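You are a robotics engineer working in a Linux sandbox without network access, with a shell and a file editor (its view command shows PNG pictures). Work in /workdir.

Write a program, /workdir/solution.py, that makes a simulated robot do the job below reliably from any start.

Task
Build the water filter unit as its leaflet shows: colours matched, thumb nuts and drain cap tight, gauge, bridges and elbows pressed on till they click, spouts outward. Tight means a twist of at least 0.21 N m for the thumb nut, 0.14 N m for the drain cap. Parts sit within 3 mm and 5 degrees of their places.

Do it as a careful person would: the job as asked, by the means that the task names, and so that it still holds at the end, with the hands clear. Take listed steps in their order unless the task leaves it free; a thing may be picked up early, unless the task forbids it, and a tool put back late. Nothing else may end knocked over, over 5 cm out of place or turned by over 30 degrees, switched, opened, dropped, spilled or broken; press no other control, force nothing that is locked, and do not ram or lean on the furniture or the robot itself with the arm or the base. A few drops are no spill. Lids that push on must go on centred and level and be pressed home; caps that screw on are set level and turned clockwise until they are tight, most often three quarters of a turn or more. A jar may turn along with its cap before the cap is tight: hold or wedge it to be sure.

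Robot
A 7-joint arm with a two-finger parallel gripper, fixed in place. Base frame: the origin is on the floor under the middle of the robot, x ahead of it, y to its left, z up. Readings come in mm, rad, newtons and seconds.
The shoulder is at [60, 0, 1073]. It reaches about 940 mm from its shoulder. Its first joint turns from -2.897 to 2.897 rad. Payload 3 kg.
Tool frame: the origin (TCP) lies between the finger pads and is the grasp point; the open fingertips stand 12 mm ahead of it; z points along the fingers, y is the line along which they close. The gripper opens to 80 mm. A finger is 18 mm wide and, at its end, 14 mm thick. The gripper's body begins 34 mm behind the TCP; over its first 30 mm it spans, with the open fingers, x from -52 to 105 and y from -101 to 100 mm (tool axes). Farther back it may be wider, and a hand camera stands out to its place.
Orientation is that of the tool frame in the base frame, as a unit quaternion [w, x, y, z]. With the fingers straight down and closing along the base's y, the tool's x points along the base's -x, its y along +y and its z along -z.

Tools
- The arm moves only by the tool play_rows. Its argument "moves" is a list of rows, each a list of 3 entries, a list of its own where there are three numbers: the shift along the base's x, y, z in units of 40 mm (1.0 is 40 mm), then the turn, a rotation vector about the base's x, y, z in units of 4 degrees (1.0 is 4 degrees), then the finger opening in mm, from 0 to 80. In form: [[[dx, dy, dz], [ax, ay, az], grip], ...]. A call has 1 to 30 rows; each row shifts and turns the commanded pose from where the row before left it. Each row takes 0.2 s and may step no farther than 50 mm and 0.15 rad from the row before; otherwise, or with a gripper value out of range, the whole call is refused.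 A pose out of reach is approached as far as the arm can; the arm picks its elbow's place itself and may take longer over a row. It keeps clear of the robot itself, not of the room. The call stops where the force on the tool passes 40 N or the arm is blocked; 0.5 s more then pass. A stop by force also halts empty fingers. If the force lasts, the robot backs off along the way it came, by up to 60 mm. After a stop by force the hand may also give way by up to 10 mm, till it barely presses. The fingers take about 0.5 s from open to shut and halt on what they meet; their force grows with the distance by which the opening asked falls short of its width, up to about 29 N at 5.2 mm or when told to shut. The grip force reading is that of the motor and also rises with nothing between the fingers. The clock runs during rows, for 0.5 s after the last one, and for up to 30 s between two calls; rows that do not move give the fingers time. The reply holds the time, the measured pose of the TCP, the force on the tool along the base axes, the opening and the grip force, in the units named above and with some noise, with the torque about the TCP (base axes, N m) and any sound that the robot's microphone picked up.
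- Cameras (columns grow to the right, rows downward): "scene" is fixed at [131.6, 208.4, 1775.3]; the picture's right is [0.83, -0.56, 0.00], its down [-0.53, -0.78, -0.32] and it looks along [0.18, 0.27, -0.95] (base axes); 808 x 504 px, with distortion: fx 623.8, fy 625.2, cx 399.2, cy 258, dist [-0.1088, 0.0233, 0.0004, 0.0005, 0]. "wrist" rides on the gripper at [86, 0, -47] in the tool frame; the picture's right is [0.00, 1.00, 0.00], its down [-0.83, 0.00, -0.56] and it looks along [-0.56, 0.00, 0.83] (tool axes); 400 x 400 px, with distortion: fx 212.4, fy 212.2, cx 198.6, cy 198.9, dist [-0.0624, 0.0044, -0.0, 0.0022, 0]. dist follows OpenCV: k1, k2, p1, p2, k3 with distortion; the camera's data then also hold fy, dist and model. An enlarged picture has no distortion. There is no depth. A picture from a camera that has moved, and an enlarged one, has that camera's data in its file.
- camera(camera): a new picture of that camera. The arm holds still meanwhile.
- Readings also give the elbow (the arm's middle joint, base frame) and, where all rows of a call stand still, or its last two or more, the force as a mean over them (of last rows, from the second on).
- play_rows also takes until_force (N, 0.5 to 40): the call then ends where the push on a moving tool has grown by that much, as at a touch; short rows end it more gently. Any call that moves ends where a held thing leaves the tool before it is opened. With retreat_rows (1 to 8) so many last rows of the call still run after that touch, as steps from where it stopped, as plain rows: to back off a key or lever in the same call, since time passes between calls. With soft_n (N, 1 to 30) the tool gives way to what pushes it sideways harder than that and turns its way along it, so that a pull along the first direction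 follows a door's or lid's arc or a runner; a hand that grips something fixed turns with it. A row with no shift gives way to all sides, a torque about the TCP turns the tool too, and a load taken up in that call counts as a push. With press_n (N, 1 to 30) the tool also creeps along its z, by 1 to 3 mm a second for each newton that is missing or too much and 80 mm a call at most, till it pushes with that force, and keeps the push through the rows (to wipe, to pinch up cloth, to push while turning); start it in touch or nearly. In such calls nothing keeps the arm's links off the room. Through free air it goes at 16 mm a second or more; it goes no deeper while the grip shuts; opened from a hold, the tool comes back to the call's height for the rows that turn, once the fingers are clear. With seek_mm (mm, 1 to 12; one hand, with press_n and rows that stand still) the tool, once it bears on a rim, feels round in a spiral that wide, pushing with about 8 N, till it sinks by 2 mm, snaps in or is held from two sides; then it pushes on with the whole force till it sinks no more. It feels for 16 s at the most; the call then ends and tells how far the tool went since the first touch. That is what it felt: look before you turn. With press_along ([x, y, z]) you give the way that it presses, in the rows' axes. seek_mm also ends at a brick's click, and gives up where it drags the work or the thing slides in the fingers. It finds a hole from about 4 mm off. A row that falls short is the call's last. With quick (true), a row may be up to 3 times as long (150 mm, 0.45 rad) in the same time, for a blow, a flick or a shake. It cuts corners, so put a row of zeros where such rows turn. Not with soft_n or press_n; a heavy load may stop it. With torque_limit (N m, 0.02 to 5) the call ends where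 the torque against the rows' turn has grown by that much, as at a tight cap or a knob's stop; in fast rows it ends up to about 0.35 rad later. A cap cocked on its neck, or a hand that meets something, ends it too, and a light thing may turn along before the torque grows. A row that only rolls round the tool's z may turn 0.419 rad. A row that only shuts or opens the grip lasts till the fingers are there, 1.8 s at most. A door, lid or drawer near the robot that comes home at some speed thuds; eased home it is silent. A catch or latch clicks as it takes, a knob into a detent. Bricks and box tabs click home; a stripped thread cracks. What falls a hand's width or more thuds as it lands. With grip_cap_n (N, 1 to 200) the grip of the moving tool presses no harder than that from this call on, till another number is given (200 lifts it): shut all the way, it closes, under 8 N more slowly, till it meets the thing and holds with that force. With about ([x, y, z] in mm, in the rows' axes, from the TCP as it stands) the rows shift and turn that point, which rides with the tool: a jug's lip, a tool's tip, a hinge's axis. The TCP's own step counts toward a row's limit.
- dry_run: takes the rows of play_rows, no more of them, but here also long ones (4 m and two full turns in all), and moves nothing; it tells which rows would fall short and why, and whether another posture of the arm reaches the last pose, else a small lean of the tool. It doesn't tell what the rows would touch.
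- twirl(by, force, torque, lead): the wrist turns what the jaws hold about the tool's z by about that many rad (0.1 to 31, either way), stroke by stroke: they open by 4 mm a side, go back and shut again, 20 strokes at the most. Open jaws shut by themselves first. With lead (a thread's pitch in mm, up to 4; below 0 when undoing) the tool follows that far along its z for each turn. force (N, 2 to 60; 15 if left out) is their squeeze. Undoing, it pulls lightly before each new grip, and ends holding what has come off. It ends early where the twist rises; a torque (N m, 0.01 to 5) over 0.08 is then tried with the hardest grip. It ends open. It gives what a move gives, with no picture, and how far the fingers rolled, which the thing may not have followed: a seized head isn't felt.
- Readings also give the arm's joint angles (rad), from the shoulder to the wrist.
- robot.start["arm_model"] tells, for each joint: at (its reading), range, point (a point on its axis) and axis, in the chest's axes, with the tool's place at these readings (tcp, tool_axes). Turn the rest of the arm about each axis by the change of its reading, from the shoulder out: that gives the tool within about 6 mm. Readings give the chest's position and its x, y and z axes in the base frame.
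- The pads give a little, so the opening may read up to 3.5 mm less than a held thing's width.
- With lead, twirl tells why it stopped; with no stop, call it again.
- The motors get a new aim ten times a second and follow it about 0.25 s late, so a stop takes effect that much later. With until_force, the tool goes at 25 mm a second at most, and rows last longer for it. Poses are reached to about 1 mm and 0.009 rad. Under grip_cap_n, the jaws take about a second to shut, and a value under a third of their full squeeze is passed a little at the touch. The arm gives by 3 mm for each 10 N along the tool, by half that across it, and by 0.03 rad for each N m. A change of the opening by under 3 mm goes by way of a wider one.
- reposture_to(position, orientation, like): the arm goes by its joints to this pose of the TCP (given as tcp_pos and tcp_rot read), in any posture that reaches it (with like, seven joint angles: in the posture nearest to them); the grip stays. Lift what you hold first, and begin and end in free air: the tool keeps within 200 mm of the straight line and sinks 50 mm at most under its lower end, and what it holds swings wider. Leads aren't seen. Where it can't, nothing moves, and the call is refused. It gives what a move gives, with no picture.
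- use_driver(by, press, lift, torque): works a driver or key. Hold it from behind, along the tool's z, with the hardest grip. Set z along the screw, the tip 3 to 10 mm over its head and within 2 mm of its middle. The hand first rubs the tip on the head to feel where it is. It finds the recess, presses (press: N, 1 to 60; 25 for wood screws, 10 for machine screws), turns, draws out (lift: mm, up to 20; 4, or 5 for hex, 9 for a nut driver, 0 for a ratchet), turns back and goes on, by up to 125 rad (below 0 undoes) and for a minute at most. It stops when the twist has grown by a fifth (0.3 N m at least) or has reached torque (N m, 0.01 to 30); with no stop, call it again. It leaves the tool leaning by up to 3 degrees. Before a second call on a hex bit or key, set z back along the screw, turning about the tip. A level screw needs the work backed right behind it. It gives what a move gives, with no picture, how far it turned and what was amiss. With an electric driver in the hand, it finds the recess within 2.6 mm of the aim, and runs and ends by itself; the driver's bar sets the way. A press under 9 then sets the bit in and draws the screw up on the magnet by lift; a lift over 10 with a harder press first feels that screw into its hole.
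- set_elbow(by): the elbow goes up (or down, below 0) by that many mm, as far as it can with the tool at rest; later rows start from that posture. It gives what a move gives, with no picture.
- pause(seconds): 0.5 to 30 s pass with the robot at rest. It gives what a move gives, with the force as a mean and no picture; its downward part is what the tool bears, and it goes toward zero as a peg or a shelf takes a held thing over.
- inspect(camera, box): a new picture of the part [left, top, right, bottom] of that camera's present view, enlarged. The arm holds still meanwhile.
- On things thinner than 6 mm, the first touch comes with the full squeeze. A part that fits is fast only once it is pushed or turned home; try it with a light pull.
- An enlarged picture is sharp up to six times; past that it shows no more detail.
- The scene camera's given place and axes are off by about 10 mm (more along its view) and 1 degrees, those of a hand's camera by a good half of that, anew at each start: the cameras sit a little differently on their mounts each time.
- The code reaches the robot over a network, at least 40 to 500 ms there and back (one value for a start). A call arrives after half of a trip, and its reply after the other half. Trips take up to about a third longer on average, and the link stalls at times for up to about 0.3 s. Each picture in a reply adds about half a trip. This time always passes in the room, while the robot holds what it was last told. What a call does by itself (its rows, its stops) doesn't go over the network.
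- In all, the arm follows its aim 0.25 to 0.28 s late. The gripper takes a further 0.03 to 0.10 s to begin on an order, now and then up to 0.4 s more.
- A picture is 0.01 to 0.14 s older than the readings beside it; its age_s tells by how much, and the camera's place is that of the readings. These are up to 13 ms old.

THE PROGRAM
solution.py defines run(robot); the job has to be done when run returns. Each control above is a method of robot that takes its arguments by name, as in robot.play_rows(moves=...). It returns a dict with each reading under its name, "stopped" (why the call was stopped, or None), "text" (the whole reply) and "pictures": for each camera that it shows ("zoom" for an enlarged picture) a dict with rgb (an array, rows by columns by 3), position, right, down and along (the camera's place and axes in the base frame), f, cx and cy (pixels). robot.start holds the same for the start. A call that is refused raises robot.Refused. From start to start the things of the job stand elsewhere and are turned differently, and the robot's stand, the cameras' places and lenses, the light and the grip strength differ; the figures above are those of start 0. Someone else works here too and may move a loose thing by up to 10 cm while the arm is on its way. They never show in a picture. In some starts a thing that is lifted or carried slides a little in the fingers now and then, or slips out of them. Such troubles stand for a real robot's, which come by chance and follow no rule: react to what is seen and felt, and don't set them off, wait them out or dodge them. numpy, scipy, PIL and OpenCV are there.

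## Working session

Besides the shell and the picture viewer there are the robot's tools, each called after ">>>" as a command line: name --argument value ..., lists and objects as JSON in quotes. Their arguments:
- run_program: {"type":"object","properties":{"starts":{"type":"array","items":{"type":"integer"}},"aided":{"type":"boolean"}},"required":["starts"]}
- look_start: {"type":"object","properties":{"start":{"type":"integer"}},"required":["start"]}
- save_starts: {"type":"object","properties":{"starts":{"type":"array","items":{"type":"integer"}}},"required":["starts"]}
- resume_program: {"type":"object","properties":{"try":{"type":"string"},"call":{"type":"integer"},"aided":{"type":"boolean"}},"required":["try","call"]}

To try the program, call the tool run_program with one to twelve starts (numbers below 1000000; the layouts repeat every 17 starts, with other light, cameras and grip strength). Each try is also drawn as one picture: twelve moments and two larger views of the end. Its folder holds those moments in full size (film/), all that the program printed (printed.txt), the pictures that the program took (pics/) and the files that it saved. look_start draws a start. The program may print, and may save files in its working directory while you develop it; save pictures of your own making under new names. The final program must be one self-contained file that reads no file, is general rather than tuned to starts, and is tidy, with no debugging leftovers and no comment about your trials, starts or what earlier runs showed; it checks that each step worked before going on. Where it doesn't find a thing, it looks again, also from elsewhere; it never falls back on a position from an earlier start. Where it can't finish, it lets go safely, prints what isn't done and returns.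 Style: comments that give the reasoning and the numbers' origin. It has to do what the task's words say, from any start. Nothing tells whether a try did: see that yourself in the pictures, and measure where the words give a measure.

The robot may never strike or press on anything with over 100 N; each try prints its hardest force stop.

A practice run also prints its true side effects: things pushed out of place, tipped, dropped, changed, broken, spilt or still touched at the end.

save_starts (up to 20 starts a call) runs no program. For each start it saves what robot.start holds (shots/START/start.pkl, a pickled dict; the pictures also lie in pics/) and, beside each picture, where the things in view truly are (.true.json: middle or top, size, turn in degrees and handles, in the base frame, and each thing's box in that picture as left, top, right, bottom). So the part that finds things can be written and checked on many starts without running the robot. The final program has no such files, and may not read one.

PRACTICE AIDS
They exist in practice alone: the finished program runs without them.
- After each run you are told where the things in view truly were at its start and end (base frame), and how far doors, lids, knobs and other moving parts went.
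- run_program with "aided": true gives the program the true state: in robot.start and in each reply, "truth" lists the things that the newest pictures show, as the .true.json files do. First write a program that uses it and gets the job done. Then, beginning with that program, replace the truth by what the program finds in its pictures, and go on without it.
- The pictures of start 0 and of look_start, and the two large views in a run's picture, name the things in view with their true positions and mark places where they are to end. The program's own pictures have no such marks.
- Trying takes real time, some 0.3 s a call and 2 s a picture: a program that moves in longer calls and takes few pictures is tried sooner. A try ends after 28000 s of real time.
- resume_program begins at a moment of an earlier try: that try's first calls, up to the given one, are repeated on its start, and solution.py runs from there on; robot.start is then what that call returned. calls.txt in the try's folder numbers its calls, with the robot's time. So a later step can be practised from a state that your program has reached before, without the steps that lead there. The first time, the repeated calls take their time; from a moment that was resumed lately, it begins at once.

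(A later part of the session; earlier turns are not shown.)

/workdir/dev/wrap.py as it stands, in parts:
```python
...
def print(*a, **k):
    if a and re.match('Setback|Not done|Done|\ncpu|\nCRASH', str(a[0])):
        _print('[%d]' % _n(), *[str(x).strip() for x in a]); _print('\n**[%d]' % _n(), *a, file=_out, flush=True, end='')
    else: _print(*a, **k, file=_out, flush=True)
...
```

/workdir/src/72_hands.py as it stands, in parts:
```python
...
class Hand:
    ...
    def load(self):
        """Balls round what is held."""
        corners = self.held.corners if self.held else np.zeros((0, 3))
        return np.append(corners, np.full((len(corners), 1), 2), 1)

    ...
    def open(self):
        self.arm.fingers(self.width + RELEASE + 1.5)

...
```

```bash
cd /workdir; export OMP_NUM_THREADS=1; python3 - <<'E'
import cv2,numpy as np
a=[cv2.imread(f'/tmp/z{s}.png') for s in (68,70)]
cv2.imwrite('/tmp/za.png',np.vstack(a))
a=[cv2.imread(f'/tmp/z{s}.png') for s in (69,73)]
cv2.imwrite('/tmp/zb.png',np.vstack(a))
import json
for n in (1553,1592,1631,1671,1710,1750,1789,1828,1867,1906):
    j=json.load(open(f'runs/038_start75/pics/{n}_zoom.json')); print(n,j.get('position'),j.get('along'))
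E
```

```text
1553 [539.2, 404.0, 870.0] [-0.0521, 0.0896, -0.9946]
1592 [541.7, 403.5, 870.1] [-0.0505, 0.0909, -0.9945]
1631 [543.7, 402.9, 870.5] [-0.0496, 0.0894, -0.9947]
1671 [545.4, 403.7, 870.1] [-0.0472, 0.0887, -0.9949]
1710 [545.1, 403.4, 870.2] [-0.0495, 0.0875, -0.9949]
1750 [548.0, 403.9, 870.4] [-0.0492, 0.0891, -0.9949]
1789 [550.6, 404.1, 869.6] [-0.0506, 0.0897, -0.9946]
1828 [553.3, 402.8, 870.3] [-0.0499, 0.0899, -0.9947]
1867 [549.1, 406.5, 870.5] [-0.0491, 0.0871, -0.9949]
1906 [549.5, 409.7, 869.1] [-0.0519, 0.0895, -0.9946]
```

View /tmp/za.png

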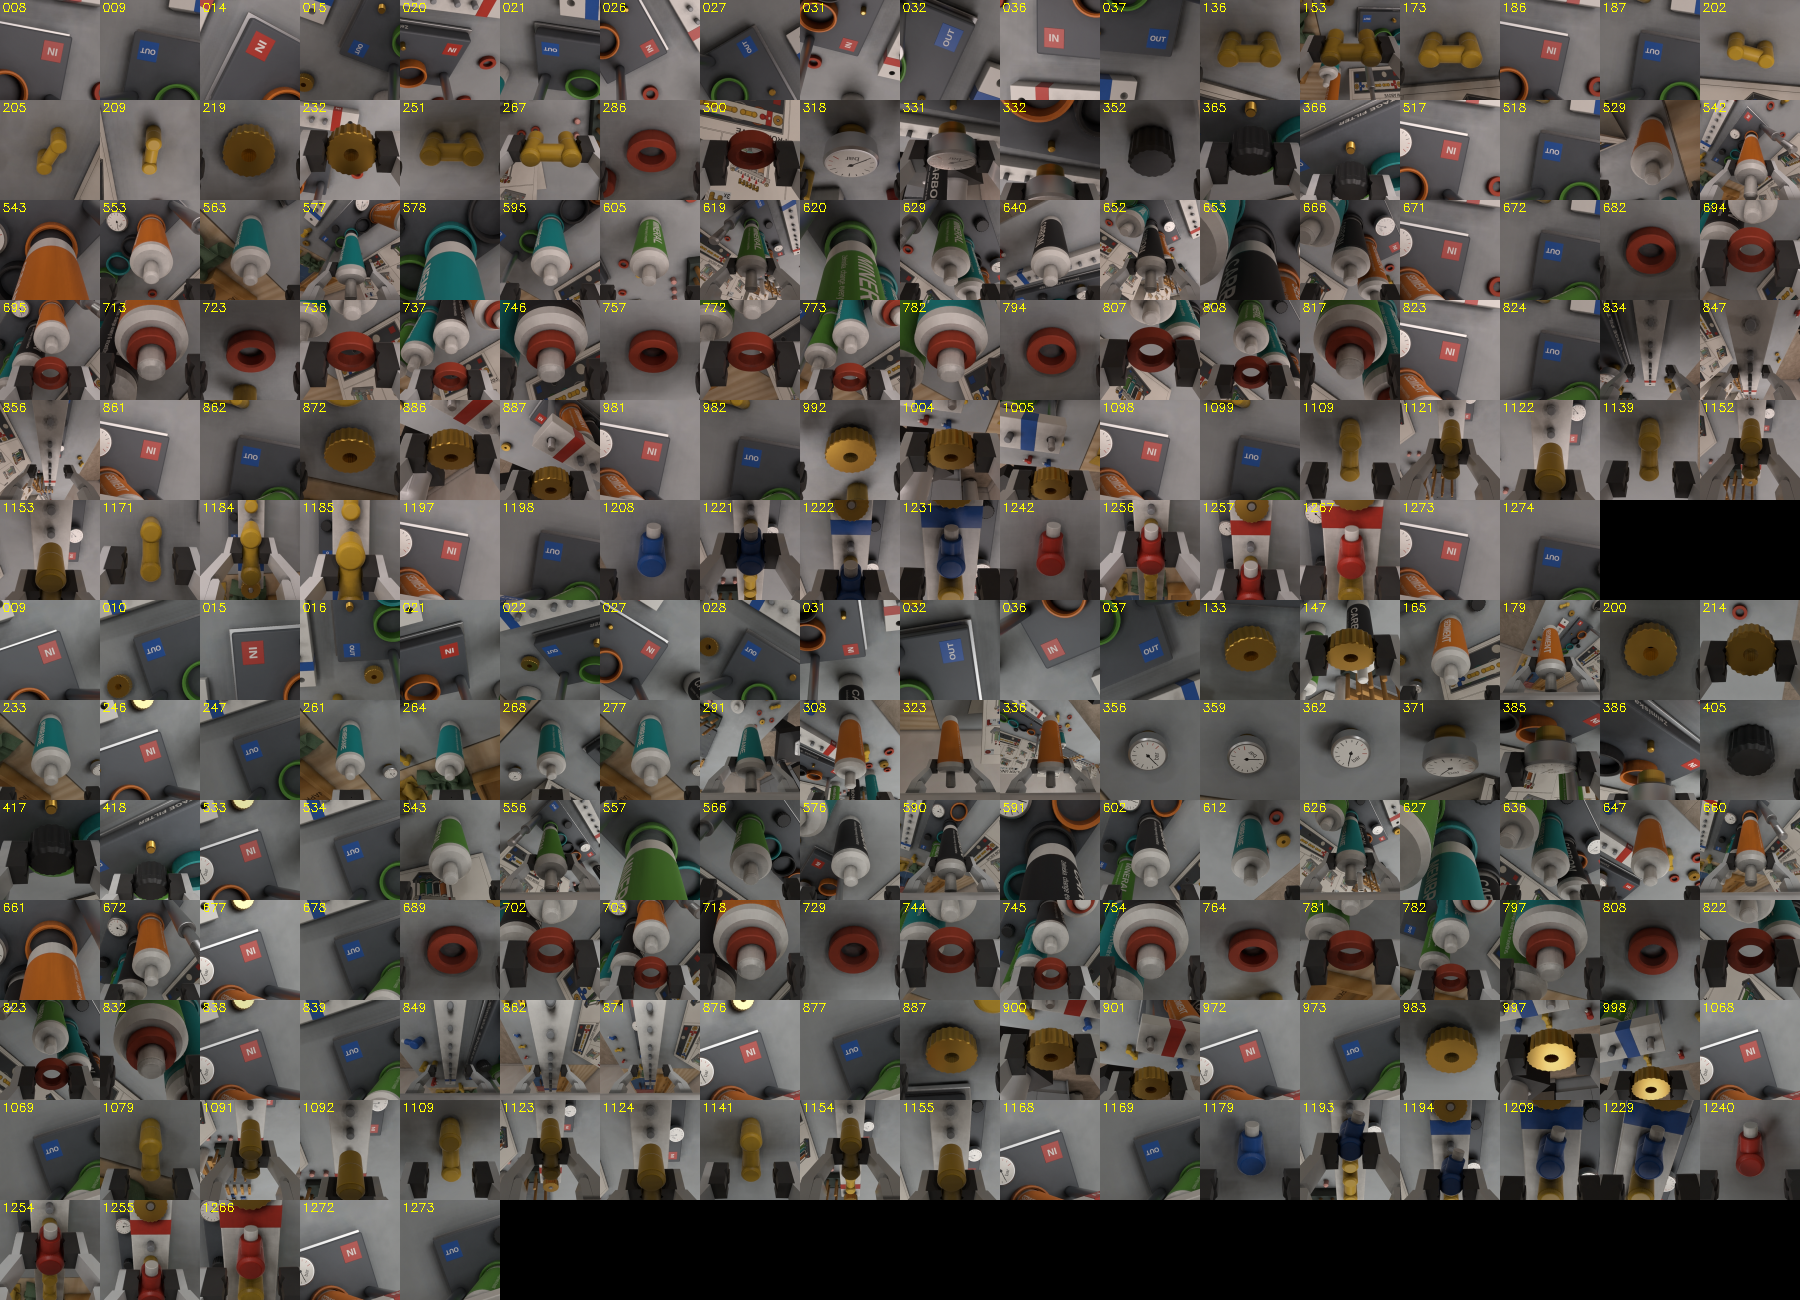

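View /tmp/zb.png

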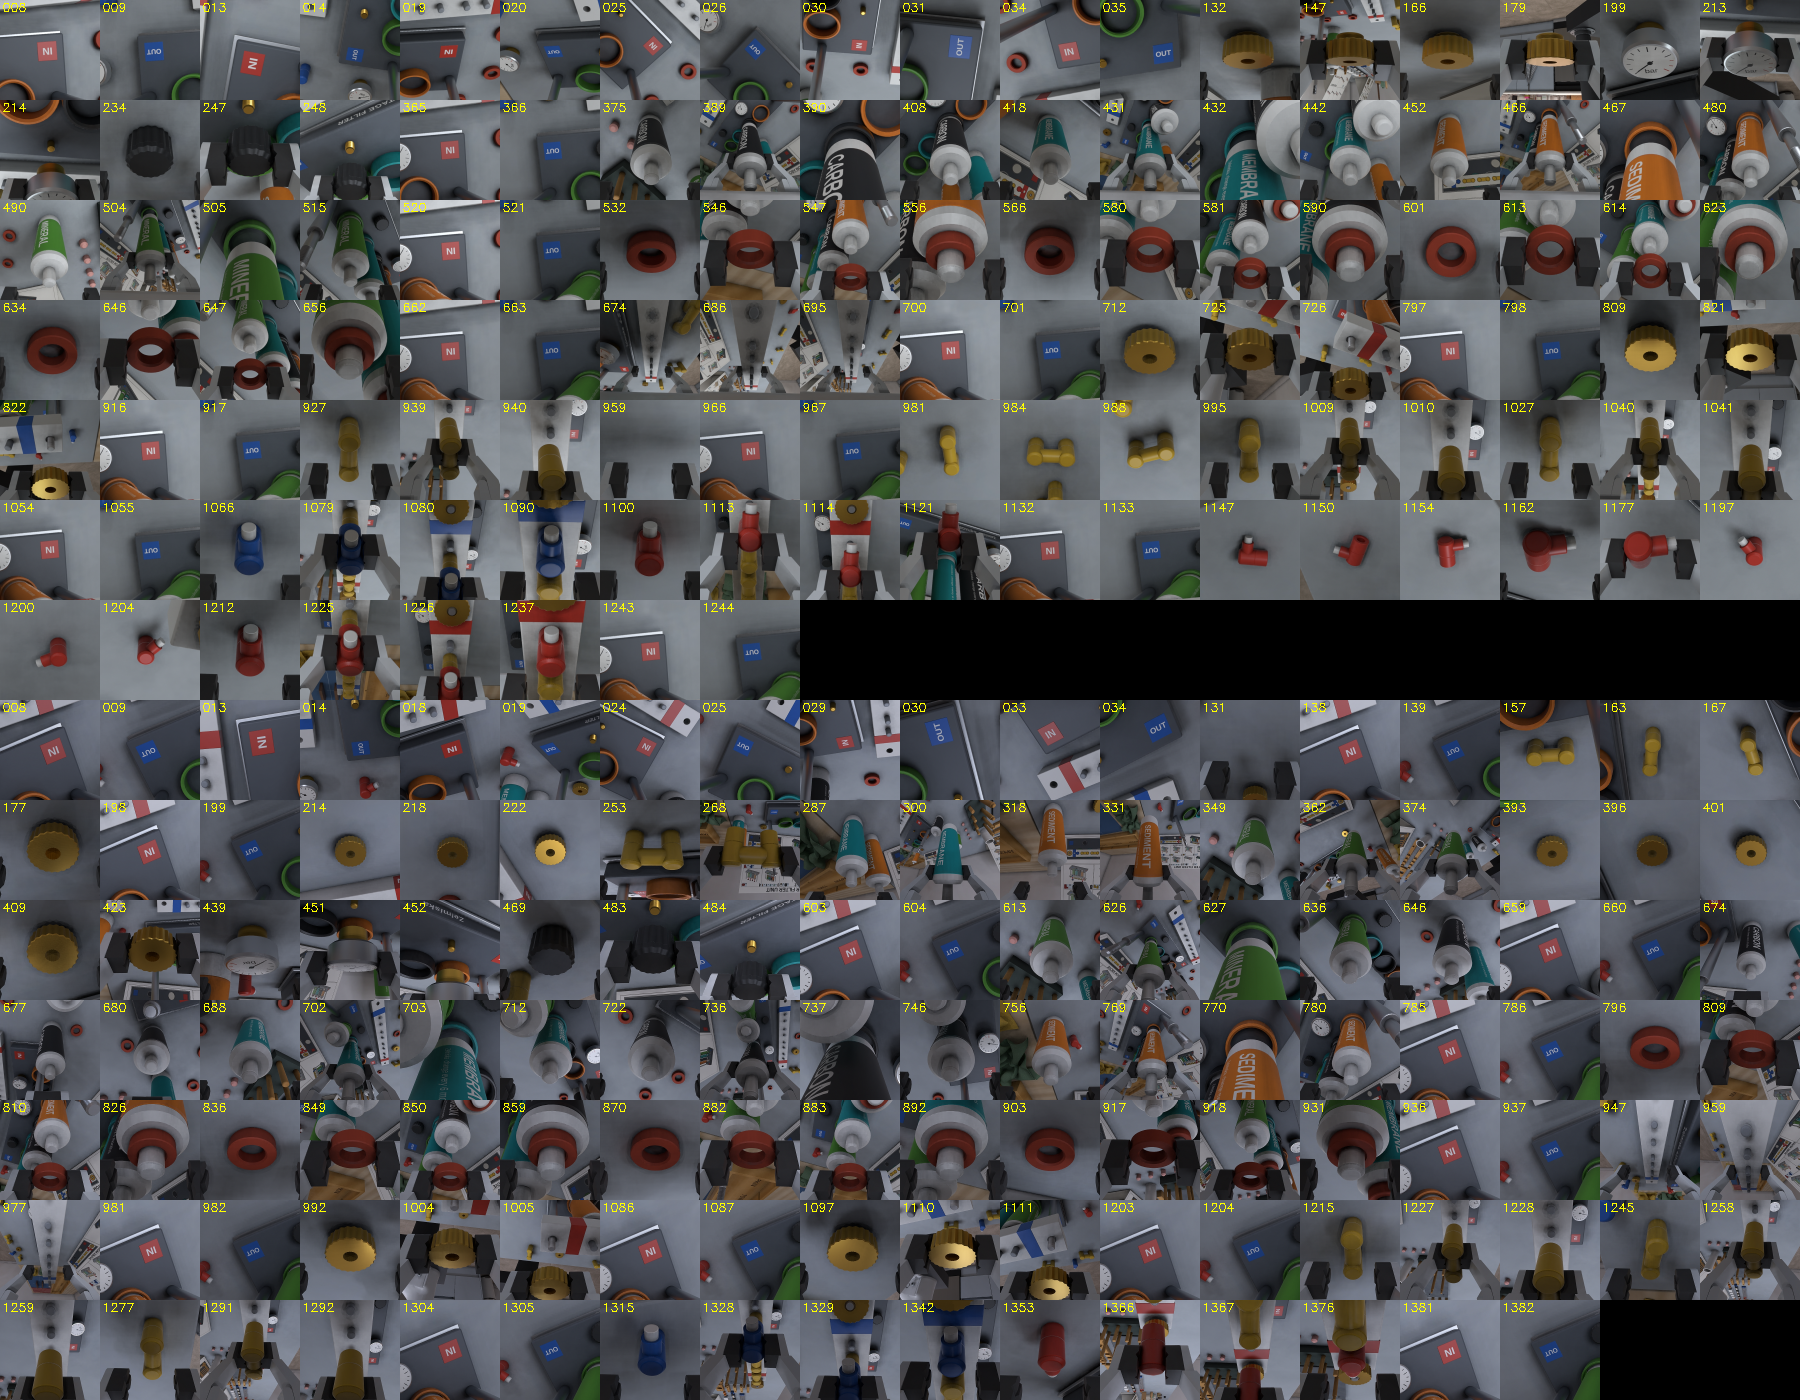

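```bash
cd /workdir; export OMP_NUM_THREADS=1; sed -n 1670,1700p solution.py; sed -n 1925,2010p solution.py; grep -n "def push\|def shove\|def nudge\|def slide" solution.py
```

```text
            yaw = turned.yaw - np.pi / 2 if kind.period and tilt > 3 else heading(turned.R[:, 2])
            thing = Thing(kind, Pose.flat(0, 0, 0, -yaw) @ turned)
            drop = max(thing.bottom, 0)
            if drop < 20:
                tool = thing.pose.shifted(-np.append(thing.middle[:2], thing.bottom - drop)) @ grip.pose
                moves.append(Move(None, grip, None, Reach(tool), grip.cost + 0.8 * (miss / totter) ** 2 + 0.05 * drop))
    return by_cost(moves)


def rake_starts(thing, along, grip):
    """The tool's poses, and their costs, that have the foot of a cartridge in this grip just behind the thing."""
    behind = thing.middle - along * (np.max((thing.middle - thing.corners) @ along) + RAKE_RADIUS + RUN_UP)
    # A slanting cartridge reaches further, but the raised side of its foot would pass over a low part.
    for yaw, tilt in grid(np.arange(0, 360, 15), [0, -15, 15]) * DEG:
        R = turn(yaw * UP) @ turn([0, -tilt, 0])
        height = thing.bottom + SKIM + RAKE_RADIUS * np.sin(abs(tilt))
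        if height - RAKE_RADIUS * R[:, 2] @ along < thing.top - 3.4:
            yield Pose(behind + R[:, 2] * (height - behind[2]) / R[2, 2], R) @ grip.pose, grip.cost + 0.2 * bool(tilt)


def tip_starts(thing, along, levels):
    """The same for the shut fingertips, at these levels and with a flat side toward the thing."""
    for yaw, lean, level in grid(np.arange(4) * np.pi / 2, np.array([0, -20, 20, -40, 40]) * DEG, levels):
        R = hand_axes(heading(along) + yaw, lean)
        p = np.append((thing.middle - FINGERTIP * R[:, 2])[:2], level + sole(lean)) - np.outer(range(120), along)
        free = gaps(in_frames(finger_balls(0), p, R[None]), columns_of(thing.kind, thing.pose)) > RUN_UP
        yield Pose(p[free.argmax()], R), 0.6 * lean ** 2 + 0.3 * (level > levels[0])


def drag_starts(thing, along):
    """The same for the shut fingertips on top of the thing, to draw it along by their friction."""
                strains = pilot.hand_strain(places, axes, width, columns) + pilot.arm_strain(postures, columns)
                balls = pilot.balls(postures, width)
                if grip:
                    held = in_frames(in_frames(rake, *stacked([grip.pose.inv()]))[0], places, axes)
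                    strains, balls = strains + strain(pilot.room(held, columns, 15), (3, 15)), np.hstack([balls, held])
                if reached.all():
                    best = cheapest([best, Stroke(thing, moved, way, grip, Reach(tools[i], q[i]), balls.reshape(-1, 4),
                                                  max(cost[i], costs[i] + strains.max()))])
        return best

    def strokes(self, thing, columns, limit, pusher, length):
        """The strokes of that length after which the thing would cost less than limit to take, the best first."""
        options, yaws = [], np.arange(0, 360, 15) * DEG + self.bench.base.pose.yaw
        # A long part goes straight only along itself or across.
        if np.ptp(thing.rim, axis=0).max() > 80:
            yaws = np.arange(4) * np.pi / 2 + heading(thing.pose.R[:, 0 if thing.kind is HEAD else 2])
        for along in turn(np.outer(yaws, UP))[..., 0]:
            moved, way = Thing(thing.kind, thing.pose.shifted(length * along)), (length + RUN_UP) * along
            # It may slide along what it lies against, but not into anything.
            track = np.linspace(thing.rim, moved.rim, 6)
            room = self.pilot.room(track, columns, 8)
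            if self.bench.inset(moved.middle) < -12 or room.min() < min(room[0] - 1, 3):
                continue
            if pusher == "rake":
                starts = [(rake_starts(thing, along, grip), grip) for grip in standing_grips(CARTRIDGES["black"], False)
                          if grip.cost < 0.33 and not grip.pose.p[0]]
            elif pusher == "drag":
                starts = [(drag_starts(thing, along), None)]
            else:
                # Where something low is behind the part, the fingertips push it near its top, nipples aside.
                top = thing.top - (NIPPLE_TOP - HEAD_TOP) * (thing.kind is HEAD and thing.stands)
                starts = [(tip_starts(thing, along, [thing.bottom + 1.5, top - 6]), None)]
            stroke = cheapest(self.stroke(thing, moved.pose, poses, way, columns, grip) for poses, grip in starts)
            if stroke.cost < 2 * AWKWARD:
                freed = (self.tipping(moved, columns) if thing.kind is HEAD and not thing.stands
                         else self.move(moved, None, columns, limit=limit))
                if freed:
                    options.append(replace(stroke, cost=stroke.cost + freed.cost,
                                           balls=np.vstack([stroke.balls, *track, self.balls(freed.pick)])))
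        return sorted(options, key=lambda option: option.cost)

    def pushing(self, thing, steps):
        """A move toward getting a part into the open; behind a post, a cartridge has to lengthen the fingers."""
        if thing in self.rakes():
            return Move(thing)
        fixed = self.bench.columns([thing, *self.movable(thing)])
        pushers = ["tips", "rake", "drag"] if self.rakes() and thing.kind is not HEAD else ["tips", "drag"]
        limits = [AWKWARD - 0.2] + [3 * AWKWARD] * (not self.move(thing, None, fixed))
        return first(self.readying(stroke, steps) for how in itertools.product(limits, pushers, (75, 105, 45))
                     for stroke in self.recalled(lambda: self.strokes(thing, fixed, *how), fixed, thing.pose, how))

    def tipping(self, thing, columns):
        """The move that tips the head from its back onto its side, or from there onto its foot."""
        along = -unit(thing.pose.R[:, 2] * [1, 1, 0])
        moved = Thing(HEAD, Pose.flat(*(thing.pose.p + 21 * along)[:2], thing.bottom, thing.pose.yaw))
        # Pushed near its upper edge, it falls after 20 mm if it doesn't slide; the fingertips rise over its nipples.
        stroke = self.stroke(thing, moved.pose, tip_starts(thing, along, [thing.top - 9]),
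                             (RUN_UP + 33) * along + 11 * UP, columns)
        if stroke.cost == np.inf or self.pilot.room(moved.rim[None], columns, 9) < 2:
            return Move(thing)
        stroke.balls = np.vstack([stroke.balls, moved.rim])
        return Move(thing, None, stroke.start, None, stroke.cost, None, stroke)

    def toppling(self, thing, steps):
        """A move toward that."""
        move = self.tipping(thing, self.bench.columns(self.bench.loose))
        return self.readying(move.stroke, steps) if move else self.pushing(thing, steps)

    def rakes(self):
        return [thing for thing in self.bench.loose if thing.kind in CARTRIDGES.values() and thing.stands]

    def readying(self, stroke, steps):
        """A move that clears a loose part out of the stroke's way or, if there is none, that makes the stroke."""
        in_way = [other for other in self.bench.loose
                  if other is not stroke.thing and gaps(stroke.balls[None], columns_of(other.kind, other.pose)) < 10]
        self.reserved.append((stroke.thing, stroke.balls))
        if any(other.kind is not HEAD for other in in_way):
            return first(remedy(other, steps) for remedy in (self.aside, self.unblocking) for other in in_way)
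        if not stroke.grip:
            return Move(stroke.thing, None, stroke.start, None, stroke.cost, None, stroke)
        return cheapest(Move(rake, stroke.grip, pick, pick, pick.cost, None, stroke) for rake in self.rakes()
                        for pick in [self.pick(rake, stroke.grip, self.bench.columns([rake]))])

    def making_room(self, things, steps):
        """A move that gets one of these things out of a place where it is, or will be, hard to take."""
        costs = {thing: self.later(thing, steps) for thing in things}
85:    def nudged(self, six):
1966:    def pushing(self, thing, steps):
2449:    def shove(self, stroke, step, **how):
2457:    def nudge(self, stroke):
2546:    def push(self, kind, seat):
```

```bash
cd /workdir; export OMP_NUM_THREADS=1; python3 - <<'E'
import cv2,glob,numpy as np,json
ims=[]
for run,a,b in (('038_start69',1100,1147),('038_start75',1545,1584)):
  for f in sorted(glob.glob(f'runs/{run}/pics/*.png'),key=lambda f:int(f.split('/')[-1].split('_')[0])):
    n=int(f.split('/')[-1].split('_')[0])
    if a<=n<=b:
        im=cv2.resize(cv2.imread(f),(300,300)); cv2.putText(im,run[-2:]+' '+f.split('/')[-1],(2,14),0,.5,(0,255,255),1); ims.append(im)
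        print(f,json.load(open(f[:-3]+'json'))['position'])
while len(ims)%6: ims.append(np.zeros((300,300,3),np.uint8))
cv2.imwrite('/tmp/l.png',np.vstack([np.hstack(ims[i:i+6]) for i in range(0,len(ims),6)]))
E
sed -n 1034,1068p runs/038_start69/calls.txt
```

```text
runs/038_start69/pics/1100_zoom.png [393.6, 82.1, 851.5]
runs/038_start69/pics/1113_zoom.png [380.7, 479.8, 1047.4]
runs/038_start69/pics/1114_zoom.png [380.7, 479.7, 1047.4]
runs/038_start69/pics/1120_wrist.png [393.7, 80.6, 996.5]
runs/038_start69/pics/1121_zoom.png [393.7, 80.6, 996.5]
runs/038_start69/pics/1131_wrist.png [437.8, 296.7, 1173.1]
runs/038_start69/pics/1132_zoom.png [437.7, 296.7, 1173.1]
runs/038_start69/pics/1133_zoom.png [437.7, 296.7, 1173.1]
runs/038_start69/pics/1134_wrist.png [437.7, 296.7, 1173.1]
runs/038_start69/pics/1138_wrist.png [311.2, 98.4, 1087.4]
runs/038_start69/pics/1141_wrist.png [359.8, 245.7, 1086.9]
runs/038_start69/pics/1144_wrist.png [447.3, 25.5, 1087.7]
runs/038_start69/pics/1147_zoom.png [259.7, 73.9, 1006.4]
runs/038_start75/pics/1545_zoom.png [634.6, 232.8, 1007.1]
runs/038_start75/pics/1549_wrist.png [539.3, 403.8, 1018.9]
runs/038_start75/pics/1553_zoom.png [539.2, 404.0, 870.0]
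runs/038_start75/pics/1565_wrist.png [512.2, 276.5, 1088.1]
runs/038_start75/pics/1568_wrist.png [534.6, 431.6, 1088.2]
runs/038_start75/pics/1572_wrist.png [661.6, 228.0, 1088.0]
runs/038_start75/pics/1575_zoom.png [413.0, 270.4, 1007.5]
runs/038_start75/pics/1580_zoom.png [421.0, 496.2, 1007.4]
runs/038_start75/pics/1584_zoom.png [635.4, 222.5, 1007.0]
1034 1747.5 s reposture_to
1035 1748.7 s pause
1036 1748.9 s inspect
1037 1751.4 s play_rows
1038 1752.5 s reposture_to
1039 1753.7 s pause
1040 1754.8 s play_rows
1041 1756.0 s pause
1042 1757.3 s play_rows
1043 1759.7 s play_rows
1044 1763.5 s reposture_to
1045 1764.4 s play_rows
1046 1765.5 s play_rows
1047 1766.5 s reposture_to
1048 1767.7 s pause
1049 1767.9 s inspect
1050 1768.5 s inspect
1051 1770.5 s play_rows
1052 1773.0 s play_rows
1053 1776.8 s reposture_to
1054 1778.0 s pause
1055 1778.2 s camera
1056 1778.5 s inspect
1057 1786.1 s play_rows
1058 1787.0 s reposture_to
1059 1788.2 s play_rows
1060 1789.3 s play_rows
1061 1790.8 s play_rows
1062 1792.4 s play_rows
1063 1794.1 s reposture_to
1064 1795.9 s reposture_to
1065 1797.1 s pause
1066 1797.3 s camera
1067 1797.6 s inspect
1068 1797.9 s inspect
```

View /tmp/l.png

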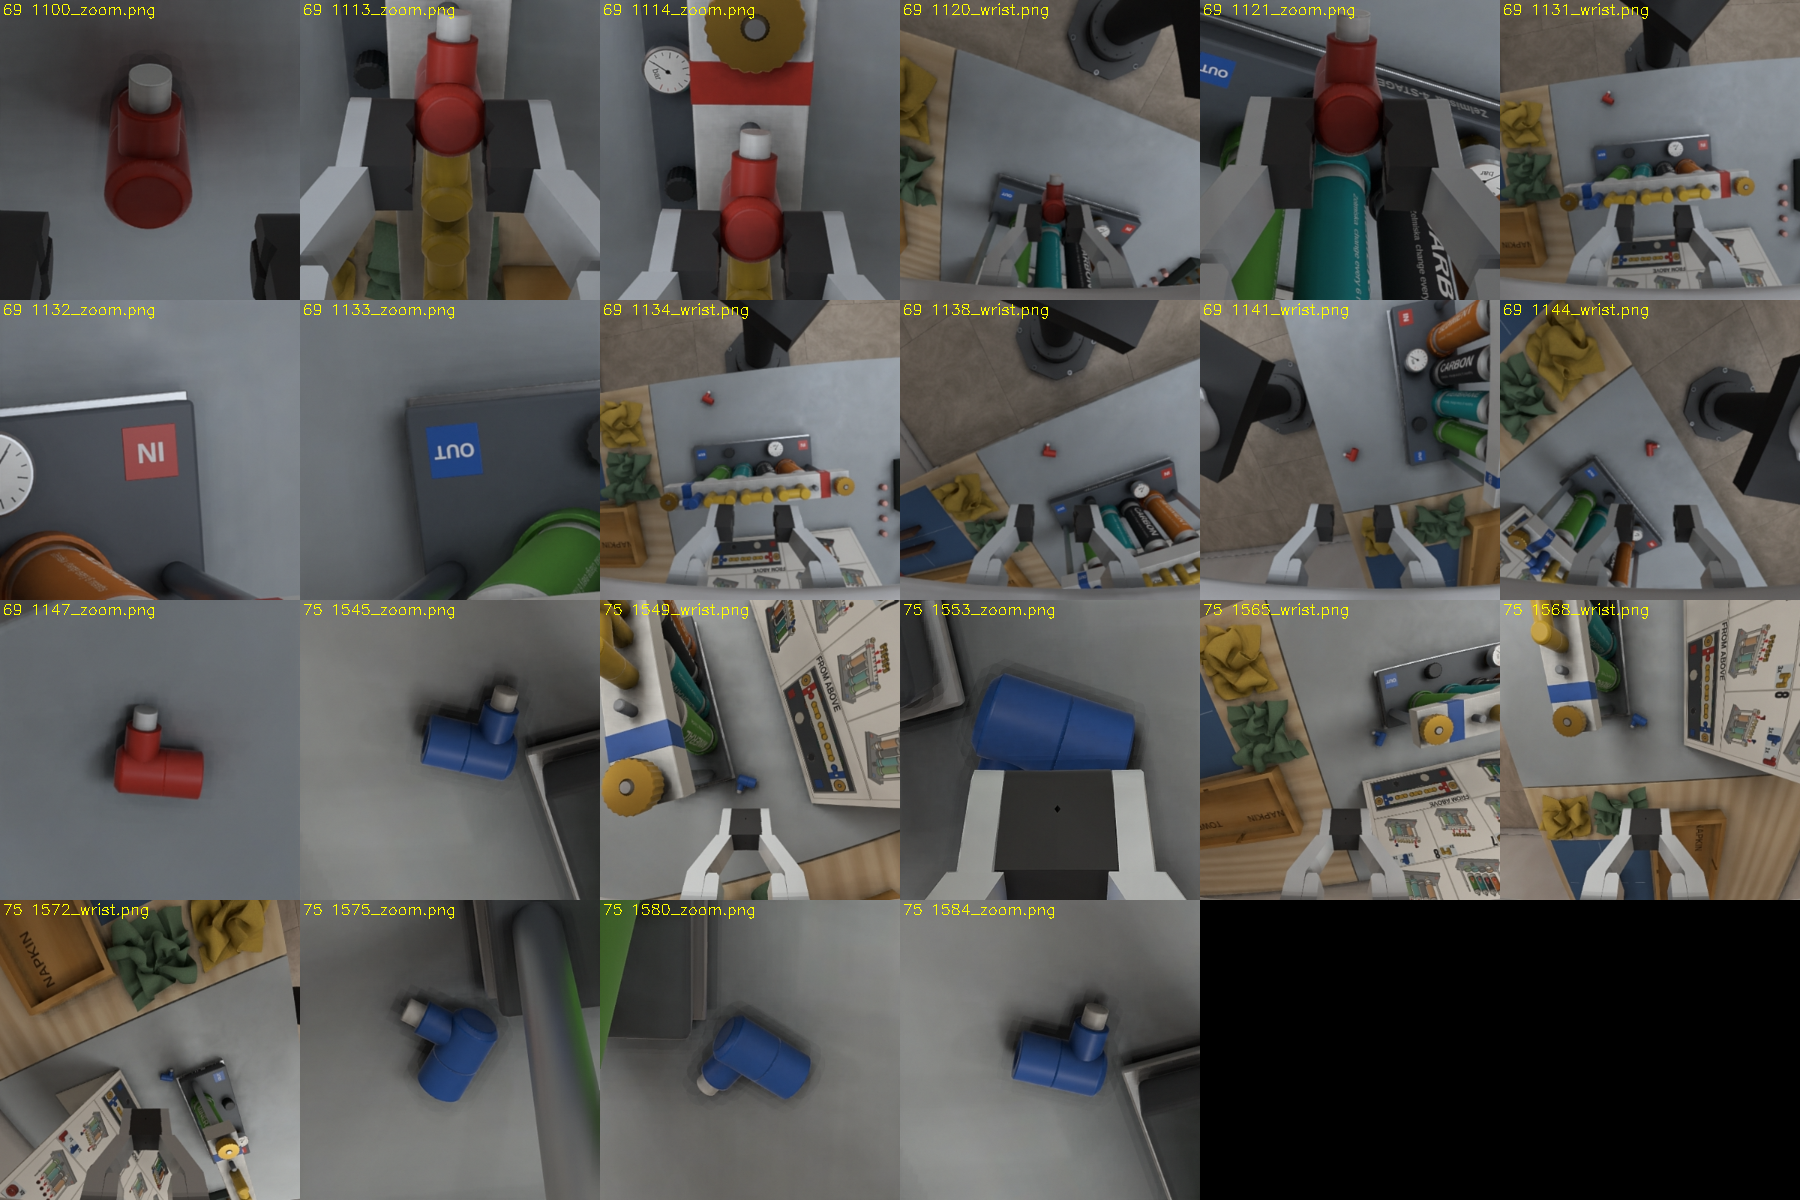

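```bash
cd /workdir; sed -n 2440,2500p solution.py; sed -n '/^def run/,$p' solution.py; sed -n 2670,2735p solution.py; grep -n "detours" solution.py
```

```text
        self.come_over(stroke.start.tool, stroke.start.q, 50)
        self.scout.review(self.carried.hiders)
        self.check_hold()
        self.lower(foot.raised(12) @ self.held.pose.inv(), 1.5)
        # The cartridge may have slid in the pads, so the bench is felt for.
        arm.rise(-13 - SKIM, 1, until_force=2)
        arm.rise(SKIM + 0.5, 2)
        self.shove(stroke, 5, until_force=5)

    def shove(self, stroke, step, **how):
        arm, thing = self.arm, stroke.thing
        self.scout.lose(thing)
        if not arm.follow([arm.pose.shifted(stroke.way)], step, **how):
            raise Setback(f"the {thing.kind.name} wouldn't move")
        thing.pose = stroke.moved
        arm.follow([arm.pose.shifted(RUN_UP * (UP - unit(stroke.way * [1, 1, 0])))], 5)

    def nudge(self, stroke):
        """Pushes a part along, tips it over or draws it along, with the shut fingertips."""
        arm, thing = self.arm, stroke.thing
        on_top = stroke.start.tool.p[2] - FINGERTIP > thing.top
        self.approach(thing, stroke.start)
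        if on_top:
            arm.stand(8, press_n=4, press_along=[0, 0, -1])
            self.shove(stroke, 3, press_n=4, press_along=[0, 0, -1], soft_n=10)
        else:
            self.shove(stroke, 3, until_force=8)
        arm.rise(30)


class Fitter:
    """Puts the held part on its seat and makes it fast."""

    def __init__(self, hand):
        self.hand, self.scout, self.pilot = hand, hand.scout, hand.pilot
        self.arm, self.eyes, self.bench = hand.arm, hand.eyes, hand.bench
        self.flaws = []  # what is on its seat, but not as it should be

    def aim(self, step, seat):
        """The seat as a close look at what carries it shows it."""
        bench = self.bench
        host = next(thing for thing in bench.things() if thing.kind is step.host)
        mouth = seat.p + (bench.level + step.mouth - seat.p[2]) * UP
        view = self.eyes.zoom(mouth, 50)

        def shift(x):
            return Pose.about(mouth, x[2] * UP).shifted([x[0], x[1], 0])

        x, share = fit([view], host.kind.solids, host.kind.paints, lambda x: shift(x) @ host.pose, np.zeros(3),
                       [1.5, 1.5, 0.003], (3, 1.5, 0.8, 0.6), bench.hiders([host]) + self.hand.carried.hiders)
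        if share < 0.33 or np.linalg.norm(x[:2]) > 4:
            raise Setback(f"the {step.kind.name}'s seat isn't where it was")
        return shift(x) @ seat if share > 0.55 else seat

    def fit(self, move):
        hand, step, seat, q = self.hand, move.step, move.goal, move.place.q
        kind, depth = step.kind, step.mouth - step.seat.p[2]
        if kind.twist:
            start, stroke = self.pilot.widest_roll(move.place.tool, q, move.place.opening, max(move.place.cost, 0.5))
            seat, q = seat @ Pose.flat(0, 0, 0, -start), q + start * np.eye(7)[6]
        hand.come_over(seat @ hand.held.pose.inv(), q, depth + 30)
def run(robot):
    job = Job(robot)
    job.work()
    job.leave()
    def advance(self):
        self.patience -= 1
        move = self.planner.next_move(self.steps)
        if not move:
            self.patience -= 9
            self.scout.look_again(all_over=True)
            raise Setback("no way to go on")
        self.carry_out(move)
        if self.scout.unsure:
            self.scout.look_again()

    def carry_out(self, move):
        hand, reach = self.hand, move.pick
        try:
            if not move.grip:
                return hand.nudge(move.stroke)
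            if not hand.held:
                hand.take(move)
            if move.stroke:
                reach = move.stroke.start
                hand.rake(move.stroke)
            reach = move.place
            if not move.step:
                return hand.set_down(move)
            self.fitter.fit(move)
        except Setback:
            self.pilot.spurned.append(reach.tool)
            self.scout.unsure.append(move.thing)
            raise
        self.patience = PATIENCE
        self.steps[0].remove(move.step)
        group_done = not self.steps[0]
        self.steps = [group for group in self.steps if group]
        # Tightening may turn the base.
        if group_done or move.step.kind.twist:
            self.scout.check_base()

    def recover(self):
        """Empties the hand and looks at what has become of things."""
        hand = self.hand
        self.planner.checked.clear()
        hand.back_off()
        if hand.held:
            move = self.planner.putting_down(hand.origin, Grip(hand.held.pose.inv(), hand.width, 0))
            self.carry_out(move)
            # How it was seen may have been at fault, so it is looked at afresh.
            if move.thing.stands:
                self.scout.lose(self.bench.loose[-1])
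        if self.steps is not None:
            self.scout.check_base()
            self.scout.look_again()

    def work(self):
        shaken = False
        while self.steps != [] and self.patience > 0:
            try:
                if shaken:
                    self.recover()
                shaken = False
                self.advance() if self.steps else self.prepare()
            # A fit to a picture that shows too little may have no solution; that calls for another look too.
            except (Setback, ValueError) as setback:
                print("Setback:", setback)
                self.patience, shaken = self.patience - 4, True

    def leave(self):
1712:        self.checked, self.known, self.detours = set(), {}, 0
2033:        move = self.detours > 18 and self.building(steps)
2037:        self.detours += 1
2039:            self.detours, self.reserved = 0, []
```

```bash
cd /workdir; md5sum solution.py runs/038_start76/solution.py runs/037_start67/solution.py; cat runs/037_start67/printed.txt; python3 - <<'E'
import numpy as np
# base, 4 cartridges, head, gauge, cap, nuts (in, out), bridges (in..out), elbows (in, out)
N=np.array([(0,0),(-84,24),(-28,24),(28,24),(84,24),(0,24),(-58,-32.5),(58,-32.5),(-142,24),(142,24),(-56,24),(0,24),(56,24),(-103,24),(103,24)])
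T={68:"412 435 373 514 411 473 448 430 485 390 429 451 348 456 426 370 335 557 524 346 391 493 429 451 467 410 360 528 498 375",
69:"486 340 445 417 483 377 523 337 562 296 502 357 422 359 503 275 404 458 602 255 463 397 502 357 541 317 430 431 574 283",
70:"568 268 526 345 566 305 605 265 644 225 585 285 503 286 585 204 485 386 685 184 545 325 585 285 624 245 512 358 657 211",
71:"534 434 492 511 531 471 571 432 610 393 550 451 470 452 552 370 450 552 651 351 511 491 550 451 590 412 478 524 624 378",
72:"549 335 506 412 546 372 586 333 627 294 566 353 485 352 568 271 465 452 667 253 526 392 566 353 606 313 492 425 639 280",
73:"268 628 183 648 239 651 295 654 350 658 267 652 212 591 328 599 125 643 408 661 211 649 267 652 323 655 164 646",
74:"321 435 278 512 318 472 357 433 396 393 337 452 257 452 339 371 237 552 438 352 297 492 337 452 377 413 264 525 410 379",
75:"374 450 331 526 371 487 411 447 451 408 391 468 310 467 392 386 290 567 492 367 351 507 391 468 431 428 317 540 464 395",
76:"275 584 191 609 247 609 303 609 359 609 275 609 217 552 333 551 133 609 417 608 219 609 275 609 331 609 172 609 378 609"}
for s,t in T.items():
    p=np.array(t.split(),float).reshape(-1,2)@[1,1j]; n=(N@[1,1j])[:len(p)]; d=p-p[0]
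    r=np.exp(1j*np.angle(np.sum(d*n.conj()))); print(s,'yaw %.1f'%np.degrees(np.angle(r)),'worst mm %.1f'%np.abs(d-r*n).max())
E
```

```text
8e012566e87a6d98d1a6c3634d3b2dbb  solution.py
8e012566e87a6d98d1a6c3634d3b2dbb  runs/038_start76/solution.py
8e012566e87a6d98d1a6c3634d3b2dbb  runs/037_start67/solution.py
Done: the filter unit is built.
68 yaw -47.9 worst mm 1.7
69 yaw -45.7 worst mm 1.3
70 yaw -45.3 worst mm 1.2
71 yaw -44.9 worst mm 1.4
72 yaw -44.5 worst mm 1.4
73 yaw 3.5 worst mm 1.2
74 yaw -44.8 worst mm 1.5
75 yaw -44.6 worst mm 0.9
76 yaw -0.1 worst mm 1.2
```

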